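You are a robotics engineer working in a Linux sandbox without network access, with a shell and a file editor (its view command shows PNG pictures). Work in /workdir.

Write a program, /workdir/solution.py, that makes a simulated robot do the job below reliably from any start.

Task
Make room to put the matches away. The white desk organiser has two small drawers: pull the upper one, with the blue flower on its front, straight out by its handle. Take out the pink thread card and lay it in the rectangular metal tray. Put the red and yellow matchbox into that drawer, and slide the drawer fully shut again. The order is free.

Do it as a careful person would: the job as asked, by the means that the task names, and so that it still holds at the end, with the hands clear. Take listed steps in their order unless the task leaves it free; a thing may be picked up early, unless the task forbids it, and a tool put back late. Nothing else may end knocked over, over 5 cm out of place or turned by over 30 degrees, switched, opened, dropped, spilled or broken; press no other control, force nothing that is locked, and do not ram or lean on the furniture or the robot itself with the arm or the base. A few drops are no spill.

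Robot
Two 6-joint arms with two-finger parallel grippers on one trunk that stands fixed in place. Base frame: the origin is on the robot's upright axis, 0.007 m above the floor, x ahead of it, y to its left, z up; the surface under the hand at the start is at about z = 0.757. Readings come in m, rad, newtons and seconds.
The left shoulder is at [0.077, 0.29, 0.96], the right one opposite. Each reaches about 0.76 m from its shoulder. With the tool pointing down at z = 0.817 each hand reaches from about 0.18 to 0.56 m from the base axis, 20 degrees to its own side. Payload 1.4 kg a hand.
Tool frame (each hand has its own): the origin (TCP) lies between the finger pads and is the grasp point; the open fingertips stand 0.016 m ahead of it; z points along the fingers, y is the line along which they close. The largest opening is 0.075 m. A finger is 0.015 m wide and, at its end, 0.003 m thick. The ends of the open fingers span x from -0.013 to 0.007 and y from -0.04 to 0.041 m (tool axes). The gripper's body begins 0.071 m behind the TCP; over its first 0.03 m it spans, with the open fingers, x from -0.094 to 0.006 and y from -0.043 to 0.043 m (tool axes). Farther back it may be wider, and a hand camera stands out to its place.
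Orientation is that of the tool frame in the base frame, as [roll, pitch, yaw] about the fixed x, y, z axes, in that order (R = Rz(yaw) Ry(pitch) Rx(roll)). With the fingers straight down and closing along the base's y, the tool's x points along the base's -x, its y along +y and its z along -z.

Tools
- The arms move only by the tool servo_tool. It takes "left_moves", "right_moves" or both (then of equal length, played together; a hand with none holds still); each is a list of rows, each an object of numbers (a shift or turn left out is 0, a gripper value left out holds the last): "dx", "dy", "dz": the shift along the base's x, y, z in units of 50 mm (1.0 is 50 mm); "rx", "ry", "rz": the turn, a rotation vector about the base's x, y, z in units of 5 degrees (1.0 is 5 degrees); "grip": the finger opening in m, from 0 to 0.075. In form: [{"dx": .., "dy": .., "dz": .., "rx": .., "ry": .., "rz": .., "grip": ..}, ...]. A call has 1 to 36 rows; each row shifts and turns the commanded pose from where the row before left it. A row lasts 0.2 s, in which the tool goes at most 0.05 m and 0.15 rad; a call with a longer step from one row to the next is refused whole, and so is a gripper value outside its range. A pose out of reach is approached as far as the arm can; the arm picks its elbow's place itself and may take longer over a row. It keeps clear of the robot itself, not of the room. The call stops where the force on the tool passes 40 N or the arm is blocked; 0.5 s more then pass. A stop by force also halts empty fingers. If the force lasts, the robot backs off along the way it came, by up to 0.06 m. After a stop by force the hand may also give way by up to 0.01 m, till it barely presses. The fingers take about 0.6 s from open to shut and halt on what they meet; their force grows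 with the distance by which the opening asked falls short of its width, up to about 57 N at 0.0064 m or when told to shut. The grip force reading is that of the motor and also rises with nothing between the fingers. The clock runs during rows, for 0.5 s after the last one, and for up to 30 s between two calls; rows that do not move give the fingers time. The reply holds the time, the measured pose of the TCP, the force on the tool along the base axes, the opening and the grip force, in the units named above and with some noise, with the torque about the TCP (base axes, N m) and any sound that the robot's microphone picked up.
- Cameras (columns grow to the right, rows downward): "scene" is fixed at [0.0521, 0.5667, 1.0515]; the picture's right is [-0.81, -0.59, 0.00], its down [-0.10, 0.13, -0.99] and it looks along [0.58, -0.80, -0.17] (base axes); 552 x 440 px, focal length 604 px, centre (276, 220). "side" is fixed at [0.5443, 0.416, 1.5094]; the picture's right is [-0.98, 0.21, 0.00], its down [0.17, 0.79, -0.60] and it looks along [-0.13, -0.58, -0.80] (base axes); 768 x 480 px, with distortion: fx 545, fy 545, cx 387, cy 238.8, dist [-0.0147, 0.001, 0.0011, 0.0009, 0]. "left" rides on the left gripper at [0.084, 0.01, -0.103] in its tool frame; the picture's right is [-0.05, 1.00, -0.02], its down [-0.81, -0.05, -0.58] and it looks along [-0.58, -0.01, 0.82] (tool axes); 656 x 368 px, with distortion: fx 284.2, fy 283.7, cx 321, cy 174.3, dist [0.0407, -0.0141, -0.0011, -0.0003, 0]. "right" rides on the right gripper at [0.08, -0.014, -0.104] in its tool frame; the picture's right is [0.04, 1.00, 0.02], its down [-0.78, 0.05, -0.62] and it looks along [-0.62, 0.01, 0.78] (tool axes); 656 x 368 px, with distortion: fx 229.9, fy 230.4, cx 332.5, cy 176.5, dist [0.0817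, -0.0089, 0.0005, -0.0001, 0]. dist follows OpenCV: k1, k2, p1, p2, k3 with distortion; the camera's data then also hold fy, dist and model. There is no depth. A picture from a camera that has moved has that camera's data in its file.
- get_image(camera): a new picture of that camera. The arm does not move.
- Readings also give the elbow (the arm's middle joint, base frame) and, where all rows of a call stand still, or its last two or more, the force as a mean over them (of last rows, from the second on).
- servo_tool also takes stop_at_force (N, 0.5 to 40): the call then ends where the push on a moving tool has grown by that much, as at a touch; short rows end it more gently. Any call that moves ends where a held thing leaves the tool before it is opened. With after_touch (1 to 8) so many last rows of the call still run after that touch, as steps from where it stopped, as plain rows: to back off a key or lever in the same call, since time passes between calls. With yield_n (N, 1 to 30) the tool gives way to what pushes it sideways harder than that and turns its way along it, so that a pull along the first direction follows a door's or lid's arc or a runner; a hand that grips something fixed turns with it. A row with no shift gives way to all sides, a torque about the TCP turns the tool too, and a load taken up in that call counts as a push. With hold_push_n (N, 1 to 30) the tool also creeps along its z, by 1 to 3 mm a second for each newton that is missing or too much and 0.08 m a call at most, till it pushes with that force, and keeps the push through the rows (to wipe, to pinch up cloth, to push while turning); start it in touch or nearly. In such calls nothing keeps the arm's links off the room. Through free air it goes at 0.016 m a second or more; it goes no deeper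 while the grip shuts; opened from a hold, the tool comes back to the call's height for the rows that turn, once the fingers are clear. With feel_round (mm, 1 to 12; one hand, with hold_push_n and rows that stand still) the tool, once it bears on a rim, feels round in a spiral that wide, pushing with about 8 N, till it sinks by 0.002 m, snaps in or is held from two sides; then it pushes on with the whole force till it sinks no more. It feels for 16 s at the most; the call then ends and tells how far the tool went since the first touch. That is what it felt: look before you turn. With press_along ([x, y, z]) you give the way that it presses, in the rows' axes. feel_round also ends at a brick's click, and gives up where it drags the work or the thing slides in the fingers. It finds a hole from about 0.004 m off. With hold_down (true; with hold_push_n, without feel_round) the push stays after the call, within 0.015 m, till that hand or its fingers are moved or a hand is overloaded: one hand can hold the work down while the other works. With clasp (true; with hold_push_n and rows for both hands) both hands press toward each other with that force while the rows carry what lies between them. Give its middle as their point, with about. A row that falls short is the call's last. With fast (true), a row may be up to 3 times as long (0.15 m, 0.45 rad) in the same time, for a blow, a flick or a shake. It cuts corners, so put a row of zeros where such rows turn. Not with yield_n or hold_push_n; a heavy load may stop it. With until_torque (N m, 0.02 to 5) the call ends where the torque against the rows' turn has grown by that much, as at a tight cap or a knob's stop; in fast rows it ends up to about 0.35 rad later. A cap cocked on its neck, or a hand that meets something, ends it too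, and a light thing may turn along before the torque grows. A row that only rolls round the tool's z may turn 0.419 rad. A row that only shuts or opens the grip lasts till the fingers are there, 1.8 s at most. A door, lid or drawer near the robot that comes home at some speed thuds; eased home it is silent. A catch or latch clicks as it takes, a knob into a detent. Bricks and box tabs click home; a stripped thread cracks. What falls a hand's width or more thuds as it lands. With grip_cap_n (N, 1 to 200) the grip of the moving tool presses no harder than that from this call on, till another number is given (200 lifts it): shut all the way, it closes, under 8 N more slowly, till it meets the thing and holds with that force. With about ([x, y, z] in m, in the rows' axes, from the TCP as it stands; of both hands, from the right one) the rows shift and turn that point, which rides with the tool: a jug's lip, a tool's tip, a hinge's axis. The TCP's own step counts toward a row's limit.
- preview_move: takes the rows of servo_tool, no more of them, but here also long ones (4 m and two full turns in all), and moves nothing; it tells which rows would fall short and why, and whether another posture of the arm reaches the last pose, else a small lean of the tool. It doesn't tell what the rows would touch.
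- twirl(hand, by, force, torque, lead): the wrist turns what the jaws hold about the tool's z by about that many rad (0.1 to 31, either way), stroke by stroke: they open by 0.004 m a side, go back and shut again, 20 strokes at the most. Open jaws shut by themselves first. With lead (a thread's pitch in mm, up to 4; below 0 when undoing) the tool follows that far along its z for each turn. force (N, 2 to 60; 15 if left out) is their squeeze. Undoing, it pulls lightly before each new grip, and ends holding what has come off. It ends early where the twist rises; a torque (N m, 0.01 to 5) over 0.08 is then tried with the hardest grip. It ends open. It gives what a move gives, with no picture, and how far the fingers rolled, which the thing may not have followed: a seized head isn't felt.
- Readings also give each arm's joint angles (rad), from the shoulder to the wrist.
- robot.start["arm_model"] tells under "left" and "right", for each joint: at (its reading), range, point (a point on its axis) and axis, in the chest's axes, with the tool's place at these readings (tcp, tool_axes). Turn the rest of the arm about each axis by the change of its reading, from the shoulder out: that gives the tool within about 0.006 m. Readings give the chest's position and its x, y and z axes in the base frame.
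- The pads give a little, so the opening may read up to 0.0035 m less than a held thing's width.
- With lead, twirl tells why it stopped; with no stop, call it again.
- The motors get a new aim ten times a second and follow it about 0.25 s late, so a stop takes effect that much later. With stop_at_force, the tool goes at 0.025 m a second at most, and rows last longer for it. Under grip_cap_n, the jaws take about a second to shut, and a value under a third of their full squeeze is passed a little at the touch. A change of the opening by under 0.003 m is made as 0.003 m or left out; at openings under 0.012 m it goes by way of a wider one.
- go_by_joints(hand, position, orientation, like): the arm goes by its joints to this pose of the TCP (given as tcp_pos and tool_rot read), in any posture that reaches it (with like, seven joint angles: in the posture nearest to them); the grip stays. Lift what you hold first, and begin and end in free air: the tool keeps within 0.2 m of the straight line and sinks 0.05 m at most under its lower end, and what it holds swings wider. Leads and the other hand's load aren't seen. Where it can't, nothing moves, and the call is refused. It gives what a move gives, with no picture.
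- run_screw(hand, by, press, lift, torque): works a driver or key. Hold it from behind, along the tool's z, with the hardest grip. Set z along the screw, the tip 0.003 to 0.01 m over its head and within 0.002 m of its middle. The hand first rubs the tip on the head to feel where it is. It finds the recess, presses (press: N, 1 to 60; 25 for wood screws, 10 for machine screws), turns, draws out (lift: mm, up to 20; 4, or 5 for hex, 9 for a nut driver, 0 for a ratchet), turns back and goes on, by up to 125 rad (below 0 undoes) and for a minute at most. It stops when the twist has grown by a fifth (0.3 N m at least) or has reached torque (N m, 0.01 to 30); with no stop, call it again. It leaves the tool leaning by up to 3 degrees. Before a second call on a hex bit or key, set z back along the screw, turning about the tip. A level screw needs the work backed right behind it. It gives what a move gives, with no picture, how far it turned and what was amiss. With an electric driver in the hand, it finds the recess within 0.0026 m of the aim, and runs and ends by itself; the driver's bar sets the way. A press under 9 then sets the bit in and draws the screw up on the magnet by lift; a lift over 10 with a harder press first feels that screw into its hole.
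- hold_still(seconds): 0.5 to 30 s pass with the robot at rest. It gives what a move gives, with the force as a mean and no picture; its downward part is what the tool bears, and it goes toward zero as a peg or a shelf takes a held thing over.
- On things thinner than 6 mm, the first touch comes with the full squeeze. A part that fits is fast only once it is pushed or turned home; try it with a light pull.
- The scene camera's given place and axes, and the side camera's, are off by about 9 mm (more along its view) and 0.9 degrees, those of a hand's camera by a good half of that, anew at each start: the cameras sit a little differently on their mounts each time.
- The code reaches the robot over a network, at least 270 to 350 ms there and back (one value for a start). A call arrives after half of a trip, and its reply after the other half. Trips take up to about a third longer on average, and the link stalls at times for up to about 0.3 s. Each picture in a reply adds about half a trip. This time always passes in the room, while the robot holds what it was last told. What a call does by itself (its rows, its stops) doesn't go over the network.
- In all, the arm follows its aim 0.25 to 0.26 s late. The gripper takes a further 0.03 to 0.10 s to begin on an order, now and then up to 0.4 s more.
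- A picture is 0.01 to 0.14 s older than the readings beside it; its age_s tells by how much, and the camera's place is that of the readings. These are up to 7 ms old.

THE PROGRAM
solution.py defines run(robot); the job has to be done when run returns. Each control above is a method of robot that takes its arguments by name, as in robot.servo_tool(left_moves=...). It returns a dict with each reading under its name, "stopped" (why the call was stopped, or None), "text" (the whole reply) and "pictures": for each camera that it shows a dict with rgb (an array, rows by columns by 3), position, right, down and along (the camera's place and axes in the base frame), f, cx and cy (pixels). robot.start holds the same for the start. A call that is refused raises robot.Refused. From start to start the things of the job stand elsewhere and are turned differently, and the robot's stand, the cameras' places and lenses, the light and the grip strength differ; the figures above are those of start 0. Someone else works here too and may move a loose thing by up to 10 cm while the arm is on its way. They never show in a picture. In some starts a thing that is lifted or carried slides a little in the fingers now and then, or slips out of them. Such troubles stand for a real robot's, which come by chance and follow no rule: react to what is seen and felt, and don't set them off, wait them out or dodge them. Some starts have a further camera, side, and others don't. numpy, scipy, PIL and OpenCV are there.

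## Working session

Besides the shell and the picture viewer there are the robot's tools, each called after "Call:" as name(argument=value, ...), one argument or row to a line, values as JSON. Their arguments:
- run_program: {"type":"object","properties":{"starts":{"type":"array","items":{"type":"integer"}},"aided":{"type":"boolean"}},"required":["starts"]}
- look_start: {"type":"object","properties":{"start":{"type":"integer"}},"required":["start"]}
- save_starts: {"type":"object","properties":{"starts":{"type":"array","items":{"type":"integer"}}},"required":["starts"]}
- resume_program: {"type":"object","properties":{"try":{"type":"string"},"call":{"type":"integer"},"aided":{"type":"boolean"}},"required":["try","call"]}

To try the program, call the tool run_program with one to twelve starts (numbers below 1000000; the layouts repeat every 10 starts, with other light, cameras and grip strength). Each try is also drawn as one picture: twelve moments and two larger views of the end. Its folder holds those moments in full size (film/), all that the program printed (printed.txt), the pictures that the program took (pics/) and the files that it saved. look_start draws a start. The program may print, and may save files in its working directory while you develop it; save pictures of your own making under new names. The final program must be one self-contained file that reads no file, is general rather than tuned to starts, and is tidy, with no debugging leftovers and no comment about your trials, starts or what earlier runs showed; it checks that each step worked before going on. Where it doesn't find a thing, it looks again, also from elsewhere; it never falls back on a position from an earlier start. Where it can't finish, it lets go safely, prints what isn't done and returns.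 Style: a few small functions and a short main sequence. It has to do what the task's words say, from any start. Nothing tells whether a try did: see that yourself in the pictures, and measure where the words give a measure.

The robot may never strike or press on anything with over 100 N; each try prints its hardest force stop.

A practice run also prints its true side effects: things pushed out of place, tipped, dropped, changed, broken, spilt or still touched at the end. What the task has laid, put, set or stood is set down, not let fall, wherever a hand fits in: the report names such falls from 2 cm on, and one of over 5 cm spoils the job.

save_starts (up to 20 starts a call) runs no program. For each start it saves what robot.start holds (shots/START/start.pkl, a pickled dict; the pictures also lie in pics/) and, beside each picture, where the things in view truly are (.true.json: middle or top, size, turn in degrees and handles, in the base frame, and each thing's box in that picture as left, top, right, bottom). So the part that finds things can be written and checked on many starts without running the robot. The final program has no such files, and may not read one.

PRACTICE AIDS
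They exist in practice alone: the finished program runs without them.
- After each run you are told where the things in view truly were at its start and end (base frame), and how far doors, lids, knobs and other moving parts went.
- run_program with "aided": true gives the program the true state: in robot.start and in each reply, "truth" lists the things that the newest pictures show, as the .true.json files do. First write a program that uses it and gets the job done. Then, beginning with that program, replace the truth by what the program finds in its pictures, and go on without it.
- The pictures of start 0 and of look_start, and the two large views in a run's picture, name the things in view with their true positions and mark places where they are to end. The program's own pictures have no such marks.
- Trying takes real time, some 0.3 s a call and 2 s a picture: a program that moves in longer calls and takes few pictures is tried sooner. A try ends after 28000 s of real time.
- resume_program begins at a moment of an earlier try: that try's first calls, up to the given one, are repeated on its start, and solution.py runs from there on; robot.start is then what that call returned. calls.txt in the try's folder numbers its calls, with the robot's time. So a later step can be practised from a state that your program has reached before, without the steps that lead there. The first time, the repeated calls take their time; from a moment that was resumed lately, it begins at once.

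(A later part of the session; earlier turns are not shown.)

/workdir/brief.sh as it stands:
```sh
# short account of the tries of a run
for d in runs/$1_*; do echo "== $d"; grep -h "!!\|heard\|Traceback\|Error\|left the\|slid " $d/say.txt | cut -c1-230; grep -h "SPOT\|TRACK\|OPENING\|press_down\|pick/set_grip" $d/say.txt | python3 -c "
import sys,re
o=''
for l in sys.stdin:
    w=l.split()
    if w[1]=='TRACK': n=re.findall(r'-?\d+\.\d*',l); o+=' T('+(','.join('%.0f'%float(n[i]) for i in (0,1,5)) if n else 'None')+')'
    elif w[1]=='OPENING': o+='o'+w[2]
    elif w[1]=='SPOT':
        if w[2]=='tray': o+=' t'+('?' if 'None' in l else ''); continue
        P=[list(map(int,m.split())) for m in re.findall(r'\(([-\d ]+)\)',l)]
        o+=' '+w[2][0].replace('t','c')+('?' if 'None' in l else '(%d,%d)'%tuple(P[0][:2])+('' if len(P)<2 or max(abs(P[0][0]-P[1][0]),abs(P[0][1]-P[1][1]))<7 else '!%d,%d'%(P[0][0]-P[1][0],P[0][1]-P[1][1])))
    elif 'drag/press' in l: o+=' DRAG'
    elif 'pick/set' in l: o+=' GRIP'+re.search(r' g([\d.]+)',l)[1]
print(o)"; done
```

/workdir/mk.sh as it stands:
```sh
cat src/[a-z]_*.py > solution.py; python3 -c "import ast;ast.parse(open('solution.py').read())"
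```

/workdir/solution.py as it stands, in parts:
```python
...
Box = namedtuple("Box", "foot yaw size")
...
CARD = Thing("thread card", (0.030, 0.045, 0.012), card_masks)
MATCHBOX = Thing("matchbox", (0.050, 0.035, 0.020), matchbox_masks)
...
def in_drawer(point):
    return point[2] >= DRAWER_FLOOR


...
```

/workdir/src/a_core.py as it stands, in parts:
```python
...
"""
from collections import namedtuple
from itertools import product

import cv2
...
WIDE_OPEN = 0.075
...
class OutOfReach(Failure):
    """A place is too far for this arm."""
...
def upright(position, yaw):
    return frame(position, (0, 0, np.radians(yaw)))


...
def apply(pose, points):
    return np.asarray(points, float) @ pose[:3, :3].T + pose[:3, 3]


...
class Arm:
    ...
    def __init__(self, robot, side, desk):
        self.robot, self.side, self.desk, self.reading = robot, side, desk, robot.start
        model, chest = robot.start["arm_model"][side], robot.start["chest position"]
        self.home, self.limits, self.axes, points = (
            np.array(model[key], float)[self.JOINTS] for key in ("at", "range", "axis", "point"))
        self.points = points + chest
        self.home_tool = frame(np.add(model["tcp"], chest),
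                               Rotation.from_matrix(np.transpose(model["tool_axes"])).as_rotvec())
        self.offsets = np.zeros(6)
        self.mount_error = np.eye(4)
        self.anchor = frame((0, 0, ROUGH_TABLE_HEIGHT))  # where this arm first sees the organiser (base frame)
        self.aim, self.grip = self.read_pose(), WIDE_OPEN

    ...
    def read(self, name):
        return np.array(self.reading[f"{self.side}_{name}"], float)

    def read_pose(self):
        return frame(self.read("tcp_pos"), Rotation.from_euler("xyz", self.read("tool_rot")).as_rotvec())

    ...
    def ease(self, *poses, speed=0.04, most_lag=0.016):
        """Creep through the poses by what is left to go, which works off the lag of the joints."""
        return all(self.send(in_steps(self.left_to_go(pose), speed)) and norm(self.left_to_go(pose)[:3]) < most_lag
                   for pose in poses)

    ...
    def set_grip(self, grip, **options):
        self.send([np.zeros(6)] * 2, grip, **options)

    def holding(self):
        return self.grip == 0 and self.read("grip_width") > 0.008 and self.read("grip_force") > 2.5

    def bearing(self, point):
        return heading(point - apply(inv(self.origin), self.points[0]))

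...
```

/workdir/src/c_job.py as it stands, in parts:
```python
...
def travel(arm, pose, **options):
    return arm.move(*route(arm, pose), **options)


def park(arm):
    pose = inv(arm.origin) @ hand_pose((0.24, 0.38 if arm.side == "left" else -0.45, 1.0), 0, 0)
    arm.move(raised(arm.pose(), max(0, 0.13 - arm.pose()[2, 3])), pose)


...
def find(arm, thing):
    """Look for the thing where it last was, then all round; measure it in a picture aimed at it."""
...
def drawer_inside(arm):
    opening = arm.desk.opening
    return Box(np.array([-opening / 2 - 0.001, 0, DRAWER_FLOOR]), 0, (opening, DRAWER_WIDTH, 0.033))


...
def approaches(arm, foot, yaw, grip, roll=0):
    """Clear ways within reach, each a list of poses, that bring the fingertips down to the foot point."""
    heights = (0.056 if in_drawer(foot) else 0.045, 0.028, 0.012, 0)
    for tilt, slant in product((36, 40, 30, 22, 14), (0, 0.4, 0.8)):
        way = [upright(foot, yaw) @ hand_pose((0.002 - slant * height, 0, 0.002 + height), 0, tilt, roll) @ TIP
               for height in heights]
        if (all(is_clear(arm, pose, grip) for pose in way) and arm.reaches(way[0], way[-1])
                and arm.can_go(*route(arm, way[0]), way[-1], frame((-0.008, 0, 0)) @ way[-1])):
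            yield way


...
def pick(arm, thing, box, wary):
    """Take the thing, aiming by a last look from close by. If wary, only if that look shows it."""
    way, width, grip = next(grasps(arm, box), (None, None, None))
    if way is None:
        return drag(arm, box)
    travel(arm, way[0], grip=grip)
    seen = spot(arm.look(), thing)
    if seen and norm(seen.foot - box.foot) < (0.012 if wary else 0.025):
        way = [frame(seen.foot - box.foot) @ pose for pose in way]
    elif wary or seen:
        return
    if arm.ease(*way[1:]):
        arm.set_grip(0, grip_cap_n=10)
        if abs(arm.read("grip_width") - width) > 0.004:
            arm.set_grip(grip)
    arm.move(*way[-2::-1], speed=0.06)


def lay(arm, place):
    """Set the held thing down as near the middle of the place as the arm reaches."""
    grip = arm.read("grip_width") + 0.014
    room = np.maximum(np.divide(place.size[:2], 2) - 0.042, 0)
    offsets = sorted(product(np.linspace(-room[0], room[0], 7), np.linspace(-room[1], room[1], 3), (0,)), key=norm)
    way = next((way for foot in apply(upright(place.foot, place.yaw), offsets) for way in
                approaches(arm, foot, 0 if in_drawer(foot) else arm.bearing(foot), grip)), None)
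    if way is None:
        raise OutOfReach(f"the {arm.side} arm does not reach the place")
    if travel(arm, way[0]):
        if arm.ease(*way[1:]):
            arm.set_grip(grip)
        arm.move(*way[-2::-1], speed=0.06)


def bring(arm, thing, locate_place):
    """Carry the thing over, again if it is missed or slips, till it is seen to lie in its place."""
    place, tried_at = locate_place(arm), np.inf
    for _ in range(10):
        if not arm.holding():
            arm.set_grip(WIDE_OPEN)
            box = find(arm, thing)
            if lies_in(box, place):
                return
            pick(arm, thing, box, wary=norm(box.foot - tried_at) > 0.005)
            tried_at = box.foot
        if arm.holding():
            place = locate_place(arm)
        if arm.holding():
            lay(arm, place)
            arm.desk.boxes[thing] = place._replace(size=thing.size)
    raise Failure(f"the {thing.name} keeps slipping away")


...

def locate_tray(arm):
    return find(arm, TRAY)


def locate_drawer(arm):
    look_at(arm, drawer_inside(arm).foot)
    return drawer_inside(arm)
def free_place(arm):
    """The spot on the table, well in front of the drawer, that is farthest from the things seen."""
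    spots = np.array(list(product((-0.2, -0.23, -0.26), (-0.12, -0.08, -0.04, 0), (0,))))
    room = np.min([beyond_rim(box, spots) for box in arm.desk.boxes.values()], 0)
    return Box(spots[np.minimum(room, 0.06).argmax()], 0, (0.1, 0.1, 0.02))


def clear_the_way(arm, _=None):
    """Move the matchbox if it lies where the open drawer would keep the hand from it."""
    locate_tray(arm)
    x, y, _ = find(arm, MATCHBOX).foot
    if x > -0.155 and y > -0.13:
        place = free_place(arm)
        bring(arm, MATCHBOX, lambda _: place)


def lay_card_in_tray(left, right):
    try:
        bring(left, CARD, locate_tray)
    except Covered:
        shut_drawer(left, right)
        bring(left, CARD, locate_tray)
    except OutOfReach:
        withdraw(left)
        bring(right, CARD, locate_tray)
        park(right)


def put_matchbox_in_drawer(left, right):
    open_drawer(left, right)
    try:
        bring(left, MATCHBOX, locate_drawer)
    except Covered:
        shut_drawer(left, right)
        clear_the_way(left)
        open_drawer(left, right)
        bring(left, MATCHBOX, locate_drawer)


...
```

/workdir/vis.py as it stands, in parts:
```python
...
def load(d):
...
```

```bash
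cd /workdir && cp -r src old/src_018 && python3 - <<'EOF'
import re
p='src/c_job.py'; s=open(p).read()
s=s.replace('''    heights = (0.056 if in_drawer(foot) else 0.045, 0.028, 0.012, 0)
    for tilt, slant in product((36, 40, 30, 22, 14), (0, 0.4, 0.8)):
''','''    top, tilts = (0.056, (36, 40, 30)) if in_drawer(foot) else (0.045, (36, 40, 30, 22, 14))
    for tilt, slant in product(tilts, (0, 0.4, 0.8)):
''').replace("               for height in heights]","               for height in (top, 0.028, 0.012, 0)]")
s=s.replace('''    if arm.ease(*way[1:]):
        arm.set_grip(0, grip_cap_n=10)
''','''    if arm.ease(*way[1:]):
        arm.load = thing
        arm.set_grip(0, grip_cap_n=10)
''')
s=s.replace('''    way = next((way for foot in apply(upright(place.foot, place.yaw), offsets) for way in
                approaches(arm, foot, 0 if in_drawer(foot) else arm.bearing(foot), grip)), None)
    if way is None:
        raise OutOfReach(f"the {arm.side} arm does not reach the place")
    if travel(arm, way[0]):
        if arm.ease(*way[1:]):
            arm.set_grip(grip)
''','''    foot, way = next(((foot, way) for foot in apply(upright(place.foot, place.yaw), offsets) for way in
                      approaches(arm, foot, 0 if in_drawer(foot) else arm.bearing(foot), grip)), (None, None))
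    if way is None:
        raise OutOfReach(f"the {arm.side} arm does not reach the place")
    if travel(arm, way[0]):
        if arm.ease(*way[1:]):
            arm.set_grip(grip)
        arm.desk.boxes[arm.load] = Box(foot, 0, arm.load.size)
''')
s=s.replace('''            lay(arm, place)
            arm.desk.boxes[thing] = place._replace(size=thing.size)
''','''            lay(arm, place)
''')
s=s.replace('def clear_the_way(arm, _=None):','def clear_the_way(left, right):').replace('''    locate_tray(arm)
    x, y, _ = find(arm, MATCHBOX).foot
    if x > -0.155 and y > -0.13:
        place = free_place(arm)
        bring(arm, MATCHBOX, lambda _: place)
''','''    locate_tray(left)
    x, y, _ = find(left, MATCHBOX).foot
    if x > -0.155 and y > -0.13:
        place = free_place(left)
        bring(left, MATCHBOX, lambda arm: place)
''').replace("        clear_the_way(left)\n","        clear_the_way(left, right)\n")
s=s.replace('''def lay_card_in_tray(left, right):
    try:
''','''def lay_card_in_tray(left, right):
    left.desk.boxes.setdefault(CARD, drawer_inside(left))
    try:
''')
s=s.replace('''    if arm.holding():
        lay(arm, free_place(arm))
    park(arm)
''','''    if arm.holding():
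        with suppress(OutOfReach):
            lay(arm, free_place(arm))
    park(arm)
''')
open(p,'w').write(s)
p='src/a_core.py'; s=open(p).read()
s=s.replace("from collections import namedtuple\n","from collections import namedtuple\nfrom contextlib import suppress\n")
s=s.replace("self.aim, self.grip = self.read_pose(), WIDE_OPEN","self.aim, self.grip, self.load = self.read_pose(), WIDE_OPEN, None")
open(p,'w').write(s)
EOF
sh mk.sh; grep -n "arm.load\|suppress" solution.py
```

```text
9:from contextlib import suppress
802:        arm.load = thing
821:        arm.desk.boxes[arm.load] = Box(foot, 0, arm.load.size)
897:        with suppress(OutOfReach):
920:np.set_printoptions(precision=4,suppress=True,linewidth=200)
```

Call:
run_program(
  starts=[22,26,27,28,29,30],
  aided=true,
)

```text
start 22: the program ran to its end; ended at 260 s after 138 calls; force stops 0; side effects: none; picture: runs/018_start22/film.png
truly, at the start (base frame, m): upper organiser drawer middle [0.626, 0.283, 0.828], slid to 0.0 (shut 0.0, open 0.085); pink thread card middle [0.62, 0.275, 0.827], turned -72.0 degrees; candle tray top [0.342, -0.023, 0.773], turned 135.0 degrees; matchbox middle [0.423, 0.167, 0.779], turned 161.0 degrees; upper organiser drawer top [0.632, 0.283, 0.819], turned -84.0 degrees; foil mould middle [0.378, 0.366, 0.773], turned -70.0 degrees; foil mould middle [0.276, 0.354, 0.773], turned 52.0 degrees; foil mould middle [0.327, 0.443, 0.773], turned -162.0 degrees; cooling tray middle [0.342, -0.023, 0.777], turned 135.0 degrees; foil mould middle [0.422, 0.431, 0.773], turned 146.0 degrees; foil mould middle [0.426, 0.482, 0.773], turned 25.0 degrees; foil mould middle [0.344, 0.529, 0.773], turned -63.0 degrees; foil mould middle [0.39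, 0.519, 0.773], turned 61.0 degrees; tabbed wick middle [0.485, 0.417, 0.771], turned 160.0 degrees; tabbed wick middle [0.491, 0.427, 0.771], turned 47.0 degrees; tabbed wick middle [0.482, 0.456, 0.779], turned 2.0 degrees
truly, at the end (base frame, m): upper organiser drawer middle [0.627, 0.28, 0.828], slid to 0.0 (shut 0.0, open 0.085); pink thread card middle [0.349, -0.041, 0.779], turned -142.0 degrees; candle tray top [0.344, -0.026, 0.773], turned 135.0 degrees; matchbox middle [0.616, 0.279, 0.831], turned -175.0 degrees; foil mould middle [0.276, 0.354, 0.773], turned 52.0 degrees; foil mould middle [0.327, 0.443, 0.773], turned -162.0 degrees; foil mould middle [0.378, 0.366, 0.773], turned -70.0 degrees; sponge middle [0.357, -0.309, 0.786]; wax-filled foil mould middle [0.282, 0.55, 0.772], turned 99.0 degrees; foil mould middle [0.344, 0.529, 0.773], turned -63.0 degrees; foil mould middle [0.422, 0.431, 0.773], turned 146.0 degrees; foil mould middle [0.39, 0.519, 0.773], turned 61.0 degrees; foil mould middle [0.317, 0.572, 0.773], turned 134.0 degrees; foil mould middle [0.426, 0.482, 0.773], turned 25.0 degrees; foil mould middle [0.374, 0.558, 0.773], turned -81.0 degrees; plastic wax scraper middle [0.45, -0.381, 0.776], turned 86.0 degrees
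truly, parts that move: upper organiser drawer slides from 0 (shut) to 85 (open) mm: 0 at the start, 0 to 84 on the way, 0 at the end; lower organiser drawer slides from 0 (shut) to 85 (open) mm: 0 at the start, 0 to 0 on the way, 0 at the end
done

start 26: the program ran to its end; ended at 291 s after 154 calls; force stops 0; side effects: none; picture: runs/018_start26/film.png
truly, at the start (base frame, m): upper organiser drawer middle [0.623, 0.213, 0.814], slid to 0.0 (shut 0.0, open 0.085); pink thread card middle [0.616, 0.206, 0.813], turned -73.0 degrees; candle tray top [0.428, -0.037, 0.759], turned -21.0 degrees; matchbox middle [0.318, 0.17, 0.765], turned 79.0 degrees; cooling tray middle [0.428, -0.037, 0.763], turned -21.0 degrees; foil mould middle [0.396, 0.309, 0.758], turned -60.0 degrees; foil mould middle [0.277, 0.359, 0.758], turned 57.0 degrees; foil mould middle [0.349, 0.38, 0.758], turned -166.0 degrees; foil mould middle [0.415, 0.386, 0.758], turned 142.0 degrees; flower snow globe middle [0.614, 0.208, 0.905], turned -85.0 degrees; tabbed wick middle [0.491, 0.358, 0.756], turned 159.0 degrees; foil mould middle [0.347, 0.453, 0.758], turned -64.0 degrees; super glue tube middle [0.599, 0.373, 0.909], turned 2.0 degrees; foil mould middle [0.433, 0.424, 0.758], turned 23.0 degrees; tabbed wick middle [0.504, 0.357, 0.758], turned -4.0 degrees; epoxy sachet middle [0.614, 0.354, 0.905], turned 3.0 degrees
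truly, at the end (base frame, m): upper organiser drawer middle [0.623, 0.211, 0.814], slid to 0.0 (shut 0.0, open 0.085); pink thread card middle [0.433, -0.045, 0.765], turned -131.0 degrees; candle tray top [0.428, -0.037, 0.759], turned -22.0 degrees; matchbox middle [0.616, 0.21, 0.817], turned 95.0 degrees; foil mould middle [0.277, 0.359, 0.758], turned 57.0 degrees; sponge middle [0.342, -0.365, 0.771]; foil mould middle [0.349, 0.38, 0.758], turned -166.0 degrees; wax-filled foil mould middle [0.292, 0.497, 0.758], turned 97.0 degrees; foil mould middle [0.347, 0.453, 0.758], turned -64.0 degrees; foil mould middle [0.328, 0.517, 0.758], turned 133.0 degrees; steel spoon middle [0.205, 0.535, 0.76], turned -85.0 degrees; foil mould middle [0.396, 0.309, 0.758], turned -60.0 degrees; foil mould middle [0.399, 0.462, 0.758], turned 60.0 degrees; foil mould middle [0.415, 0.386, 0.758], turned 142.0 degrees; foil mould middle [0.384, 0.501, 0.758], turned -83.0 degrees; plastic wax scraper middle [0.432, -0.439, 0.762], turned 84.0 degrees
truly, parts that move: upper organiser drawer slides from 0 (shut) to 85 (open) mm: 0 at the start, 0 to 84.3 on the way, 0 at the end; lower organiser drawer slides from 0 (shut) to 85 (open) mm: 0 at the start, 0 to 0 on the way, 0 at the end
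done

start 27: the program ran to its end; ended at 263 s after 136 calls; force stops 0; side effects: none; picture: runs/018_start27/film.png
truly, at the start (base frame, m): upper organiser drawer middle [0.661, 0.173, 0.813], slid to 0.0 (shut 0.0, open 0.085); pink thread card middle [0.654, 0.165, 0.812], turned -77.0 degrees; candle tray top [0.356, -0.064, 0.759], turned -96.0 degrees; matchbox middle [0.38, 0.19, 0.765], turned -19.0 degrees; cooling tray middle [0.356, -0.064, 0.763], turned -96.0 degrees; foil mould middle [0.313, 0.325, 0.758], turned 26.0 degrees; foil mould middle [0.392, 0.329, 0.758], turned -101.0 degrees; foil mould middle [0.466, 0.305, 0.758], turned -149.0 degrees; foil mould middle [0.464, 0.347, 0.758], turned 138.0 degrees; foil mould middle [0.413, 0.395, 0.758], turned -66.0 degrees; tabbed wick middle [0.537, 0.314, 0.756], turned 155.0 degrees; foil mould middle [0.484, 0.385, 0.758], turned 20.0 degrees; tabbed wick middle [0.551, 0.313, 0.757], turned -8.0 degrees; tabbed wick middle [0.544, 0.323, 0.756], turned 41.0 degrees; foil mould middle [0.452, 0.425, 0.758], turned 56.0 degrees; tabbed wick middle [0.538, 0.353, 0.764], turned -3.0 degrees
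truly, at the end (base frame, m): upper organiser drawer middle [0.661, 0.17, 0.813], slid to 0.0 (shut 0.0, open 0.085); pink thread card middle [0.36, -0.075, 0.765], turned -141.0 degrees; candle tray top [0.356, -0.064, 0.759], turned -96.0 degrees; matchbox middle [0.659, 0.169, 0.816], turned -1.0 degrees; sponge middle [0.344, -0.397, 0.771]; foil mould middle [0.313, 0.325, 0.758], turned 26.0 degrees; wax-filled foil mould middle [0.348, 0.465, 0.758], turned 93.0 degrees; steel spoon middle [0.264, 0.509, 0.76], turned -89.0 degrees; foil mould middle [0.392, 0.329, 0.758], turned -101.0 degrees; plastic wax scraper middle [0.43, -0.478, 0.762], turned 81.0 degrees; foil mould middle [0.413, 0.395, 0.758], turned -66.0 degrees; foil mould middle [0.385, 0.484, 0.758], turned 129.0 degrees; foil mould middle [0.452, 0.425, 0.758], turned 56.0 degrees; foil mould middle [0.44, 0.464, 0.758], turned -86.0 degrees; foil mould middle [0.399, 0.531, 0.758], turned 146.0 degrees; foil mould middle [0.464, 0.347, 0.758], turned 138.0 degrees
truly, parts that move: upper organiser drawer slides from 0 (shut) to 85 (open) mm: 0 at the start, 0 to 85 on the way, 0 at the end; lower organiser drawer slides from 0 (shut) to 85 (open) mm: 0 at the start, 0 to 0 on the way, 0 at the end
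done

start 28: the program ran to its end; ended at 256 s after 128 calls; force stops 0; side effects: none; picture: runs/018_start28/film.png
truly, at the start (base frame, m): upper organiser drawer middle [0.6, 0.236, 0.832], slid to 0.0 (shut 0.0, open 0.085); pink thread card middle [0.594, 0.228, 0.831], turned -74.0 degrees; candle tray top [0.323, -0.059, 0.777], turned -150.0 degrees; matchbox middle [0.363, 0.219, 0.783], turned -65.0 degrees; cooling tray middle [0.323, -0.059, 0.781], turned -150.0 degrees; foil mould middle [0.357, 0.332, 0.777], turned -85.0 degrees; foil mould middle [0.329, 0.384, 0.777], turned -136.0 degrees; foil mould middle [0.253, 0.382, 0.777], turned 24.0 degrees; foil mould middle [0.398, 0.385, 0.777], turned 169.0 degrees; foil mould middle [0.31, 0.455, 0.777], turned -60.0 degrees; tabbed wick middle [0.468, 0.385, 0.775], turned 159.0 degrees; tabbed wick middle [0.482, 0.384, 0.776], turned -3.0 degrees; foil mould middle [0.41, 0.451, 0.777], turned 24.0 degrees; tabbed wick middle [0.474, 0.394, 0.775], turned 46.0 degrees; flower snow globe middle [0.591, 0.231, 0.923], turned -86.0 degrees; tabbed wick middle [0.466, 0.423, 0.783], turned 1.0 degrees
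truly, at the end (base frame, m): upper organiser drawer middle [0.601, 0.231, 0.832], slid to 0.0 (shut 0.0, open 0.085); pink thread card middle [0.329, -0.071, 0.783], turned -143.0 degrees; candle tray top [0.323, -0.059, 0.777], turned -150.0 degrees; matchbox middle [0.591, 0.23, 0.835], turned 0.0 degrees; foil mould middle [0.253, 0.382, 0.777], turned 24.0 degrees; foil mould middle [0.329, 0.384, 0.777], turned -136.0 degrees; foil mould middle [0.31, 0.455, 0.777], turned -60.0 degrees; sponge middle [0.328, -0.339, 0.79]; foil mould middle [0.357, 0.332, 0.777], turned -85.0 degrees; foil mould middle [0.398, 0.385, 0.777], turned 169.0 degrees; foil mould middle [0.41, 0.451, 0.777], turned 24.0 degrees; plastic wax scraper middle [0.419, -0.413, 0.78], turned 85.0 degrees; steel spoon middle [0.181, 0.559, 0.778], turned -85.0 degrees; tabbed wick middle [0.468, 0.385, 0.775], turned 159.0 degrees; tabbed wick middle [0.474, 0.394, 0.775], turned 46.0 degrees; tabbed wick middle [0.482, 0.384, 0.776], turned -3.0 degrees
truly, parts that move: upper organiser drawer slides from 0 (shut) to 85 (open) mm: 0 at the start, 0 to 83.4 on the way, 0 at the end; lower organiser drawer slides from 0 (shut) to 85 (open) mm: 0 at the start, 0 to 0 on the way, 0 at the end
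done

start 29: the program ran to its end; ended at 257 s after 136 calls; force stops 0; side effects: none; picture: runs/018_start29/film.png
truly, at the start (base frame, m): upper organiser drawer middle [0.67, 0.213, 0.825], slid to 0.0 (shut 0.0, open 0.085); pink thread card middle [0.663, 0.206, 0.824], turned -77.0 degrees; candle tray top [0.484, 0.058, 0.771], turned -128.0 degrees; matchbox middle [0.32, 0.188, 0.777], turned 106.0 degrees; upper organiser drawer top [0.676, 0.213, 0.816], turned -89.0 degrees; foil mould middle [0.343, 0.365, 0.77], turned 102.0 degrees; foil mould middle [0.407, 0.36, 0.77], turned -84.0 degrees; foil mould middle [0.399, 0.45, 0.77], turned -26.0 degrees; foil mould middle [0.465, 0.319, 0.77], turned -114.0 degrees; foil mould middle [0.471, 0.392, 0.77], turned 138.0 degrees; cooling tray middle [0.484, 0.058, 0.775], turned -128.0 degrees; wax-filled foil mould middle [0.355, 0.51, 0.77], turned 93.0 degrees; foil mould middle [0.459, 0.469, 0.77], turned 56.0 degrees; foil mould middle [0.491, 0.429, 0.77], turned 19.0 degrees; foil mould middle [0.392, 0.529, 0.77], turned 129.0 degrees; foil mould middle [0.447, 0.509, 0.77], turned -87.0 degrees
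truly, at the end (base frame, m): upper organiser drawer middle [0.671, 0.21, 0.825], slid to 0.0 (shut 0.0, open 0.085); pink thread card middle [0.488, 0.054, 0.777], turned -120.0 degrees; candle tray top [0.484, 0.058, 0.771], turned -128.0 degrees; matchbox middle [0.663, 0.211, 0.828], turned 179.0 degrees; upper organiser drawer top [0.677, 0.21, 0.816], turned -91.0 degrees; foil mould middle [0.343, 0.365, 0.77], turned 102.0 degrees; sponge middle [0.348, -0.352, 0.783]; foil mould middle [0.407, 0.36, 0.77], turned -84.0 degrees; wax-filled foil mould middle [0.355, 0.51, 0.77], turned 93.0 degrees; foil mould middle [0.399, 0.45, 0.77], turned -26.0 degrees; steel spoon middle [0.271, 0.555, 0.772], turned -89.0 degrees; plastic wax scraper middle [0.433, -0.433, 0.774], turned 80.0 degrees; foil mould middle [0.392, 0.529, 0.77], turned 129.0 degrees; foil mould middle [0.471, 0.392, 0.77], turned 138.0 degrees; foil mould middle [0.465, 0.319, 0.77], turned -114.0 degrees; foil mould middle [0.459, 0.469, 0.77], turned 56.0 degrees
truly, parts that move: upper organiser drawer slides from 0 (shut) to 85 (open) mm: 0 at the start, 0 to 84 on the way, 0 at the end; lower organiser drawer slides from 0 (shut) to 85 (open) mm: 0 at the start, 0 to 0 on the way, 0 at the end
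done

start 30: the program ran to its end; ended at 291 s after 160 calls; force stops 0; side effects: none; picture: runs/018_start30/film.png
truly, at the start (base frame, m): upper organiser drawer middle [0.665, 0.098, 0.813], slid to 0.0 (shut 0.0, open 0.085); pink thread card middle [0.657, 0.092, 0.812], turned -84.0 degrees; candle tray top [0.416, -0.21, 0.758], turned 1.0 degrees; matchbox middle [0.499, 0.013, 0.764], turned -62.0 degrees; cooling tray middle [0.416, -0.21, 0.762], turned 1.0 degrees; foil mould middle [0.414, 0.243, 0.758], turned -75.0 degrees; foil mould middle [0.359, 0.288, 0.758], turned 34.0 degrees; foil mould middle [0.453, 0.311, 0.758], turned -111.0 degrees; foil mould middle [0.507, 0.28, 0.758], turned 157.0 degrees; pink lip balm pot middle [0.627, -0.106, 0.777], turned -96.0 degrees; tabbed wick middle [0.56, 0.258, 0.756], turned 148.0 degrees; small ink pad middle [0.63, -0.076, 0.767], turned -96.0 degrees; foil mould middle [0.515, 0.334, 0.758], turned 13.0 degrees; foil mould middle [0.445, 0.396, 0.758], turned -75.0 degrees; tabbed wick middle [0.573, 0.255, 0.757], turned -14.0 degrees; paper clip box middle [0.634, -0.037, 0.768], turned -96.0 degrees
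truly, at the end (base frame, m): upper organiser drawer middle [0.664, 0.095, 0.813], slid to 0.0 (shut 0.0, open 0.085); pink thread card middle [0.419, -0.22, 0.764], turned -146.0 degrees; candle tray top [0.416, -0.21, 0.758], turned 1.0 degrees; matchbox middle [0.658, 0.096, 0.816], turned -99.0 degrees; sponge middle [0.285, -0.427, 0.771]; plastic wax scraper middle [0.361, -0.516, 0.761], turned 74.0 degrees; foil mould middle [0.359, 0.288, 0.758], turned 34.0 degrees; steel spoon middle [0.31, 0.483, 0.759], turned -95.0 degrees; wax-filled foil mould middle [0.389, 0.43, 0.757], turned 87.0 degrees; foil mould middle [0.428, 0.444, 0.758], turned 122.0 degrees; foil mould middle [0.445, 0.396, 0.758], turned -75.0 degrees; foil mould middle [0.414, 0.243, 0.758], turned -75.0 degrees; foil mould middle [0.453, 0.311, 0.758], turned -111.0 degrees; hot plate knob middle [0.306, 0.612, 0.782], turned to 0.0 degrees (shut 0.0, open 240.0); wax pellet tub middle [0.488, -0.508, 0.792], turned -96.0 degrees; crushed foil mould middle [0.388, -0.624, 0.761], turned -71.0 degrees
truly, parts that move: upper organiser drawer slides from 0 (shut) to 85 (open) mm: 0 at the start, 0 to 83 on the way, 0 at the end; lower organiser drawer slides from 0 (shut) to 85 (open) mm: 0 at the start, 0 to 0 on the way, 0 at the end; hot plate knob turns from 0 (shut) to 240 (open) degrees: 0 at the start, 0 to 0 on the way, 0 at the end
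done
```

```bash
cd /workdir && sh brief.sh 018
```

```text
== runs/018_start22
 t t m? m(-161,-99) m(-160,-100) T(-1,-0,0)o-3.0 T(-1,-1,-1)o84.0 t T(0,0,-0)o85.0 c(-45,-6) c(-47,-8) GRIP44.2 t c(-251,-307)!3,-12 T(-0,-1,0)o82.5 T(0,0,-0)o84.0 m(-159,-101) m(-212,-162) m(-214,-160) m(-210,-166)!2,-7 m(-212,-163) GRIP49.9 T(-1,1,0)o83.5 T(1,-0,-0)o85.0 m(-45,0) T(-1,-0,0)o84.0 T(2,-0,-1)o-2.0 t c(-249,-308)!3,-10
== runs/018_start26
141 L push/ease t259 tip (0 -15 65) lag (7 2 -9) F (-11 1 7) g0.0 1.4   heard: thud
 t t m? m? T(-0,0,-0)o0.0 m? m? m(-258,-20)!0,-7 m(-258,-21)!0,-8 T(-0,-0,0)o-1.0 T(-1,-1,-0)o85.5 t T(0,0,-0)oNone c(-13,-11) DRAG T(-0,-0,0)oNone c(-45,4) c(-44,4) GRIP44.7 t c(-158,-249)!3,-10 T(-0,-0,0)o84.5 T(1,0,-0)oNone m(-258,-21)!-1,-7 m(-259,-19) GRIP34.8 T(0,0,-0)oNone T(-0,-0,-0)oNone m(-43,-1) T(-1,-0,0)o85.0 T(1,-1,-1)o-1.0 t c(-158,-249)!2,-9
== runs/018_start27
 t t m? m? T(-1,1,-0)o0.0 m? m? m(-235,20) m(-234,20) T(0,-0,-0)o-1.0 T(-1,-1,-0)o86.0 t T(-0,0,-0)oNone c(-46,-7) c(-44,-7) GRIP44.2 t c(-250,-254)!2,-11 T(-0,-0,0)o85.0 T(-0,1,0)oNone m(-233,19) m(-230,20) GRIP49.7 T(0,-0,-0)oNone T(0,0,-0)oNone m(-40,-1) T(-0,-1,0)o86.0 T(1,-1,-1)o-1.0 t c(-249,-256)!2,-11
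== runs/018_start28
 t t m(-188,-3) m(-188,-3) T(-1,-0,0)o-1.5 T(-2,-1,-1)o84.0 t T(-0,0,0)oNone c(-44,-7) c(-44,-7) GRIP44.5 t c(-235,-301)!2,-13 T(0,-0,-0)o84.5 T(-0,0,0)oNone m(-186,-5) m(-184,-2) GRIP50.0 T(-0,0,0)oNone T(1,-0,-0)oNone m(-46,-1) T(-0,-0,-0)o84.5 T(3,-2,-2)o-1.0 t c(-227,-307)!4,-14
== runs/018_start29
 t t m? m? T(-0,0,-0)o0.0 m? m? m(-302,-22) m(-301,-22) T(-0,-0,0)o-1.0 T(-1,-1,-0)o84.0 t T(0,-0,-0)o85.5 c(-45,-6) c(-44,-7) GRIP44.5 t c(-129,-159) T(-0,-0,-0)o84.5 T(0,0,-0)o85.0 m(-301,-24) m(-299,-19) GRIP49.8 T(-0,-0,0)o85.0 T(-0,0,0)o85.5 m(-44,0) T(0,-1,-0)o85.0 T(2,-0,-1)o-1.0 t c(-129,-164)
== runs/018_start30
 t t m(-104,-103) m(-106,-101) m(-107,-101) m(-40,-63) m(-34,-65) m(-35,-66) m(-34,-66) GRIP34.8 m(-203,-119) T(-0,1,-0)o-1.0 T(-0,-0,-1)o83.5 t T(0,0,-0)oNone c(-44,-6) c(-44,-8) GRIP45.7 t c(-147,-355)!8,-11 T(-0,-0,0)o83.0 T(0,0,-0)oNone m(-202,-124) m(-203,-122) GRIP34.8 T(-0,-1,-0)oNone T(0,1,0)oNone m(-40,0) T(-1,-0,0)o83.5 T(0,-1,-2)o-1.5 t c(-135,-357)!9,-8
```

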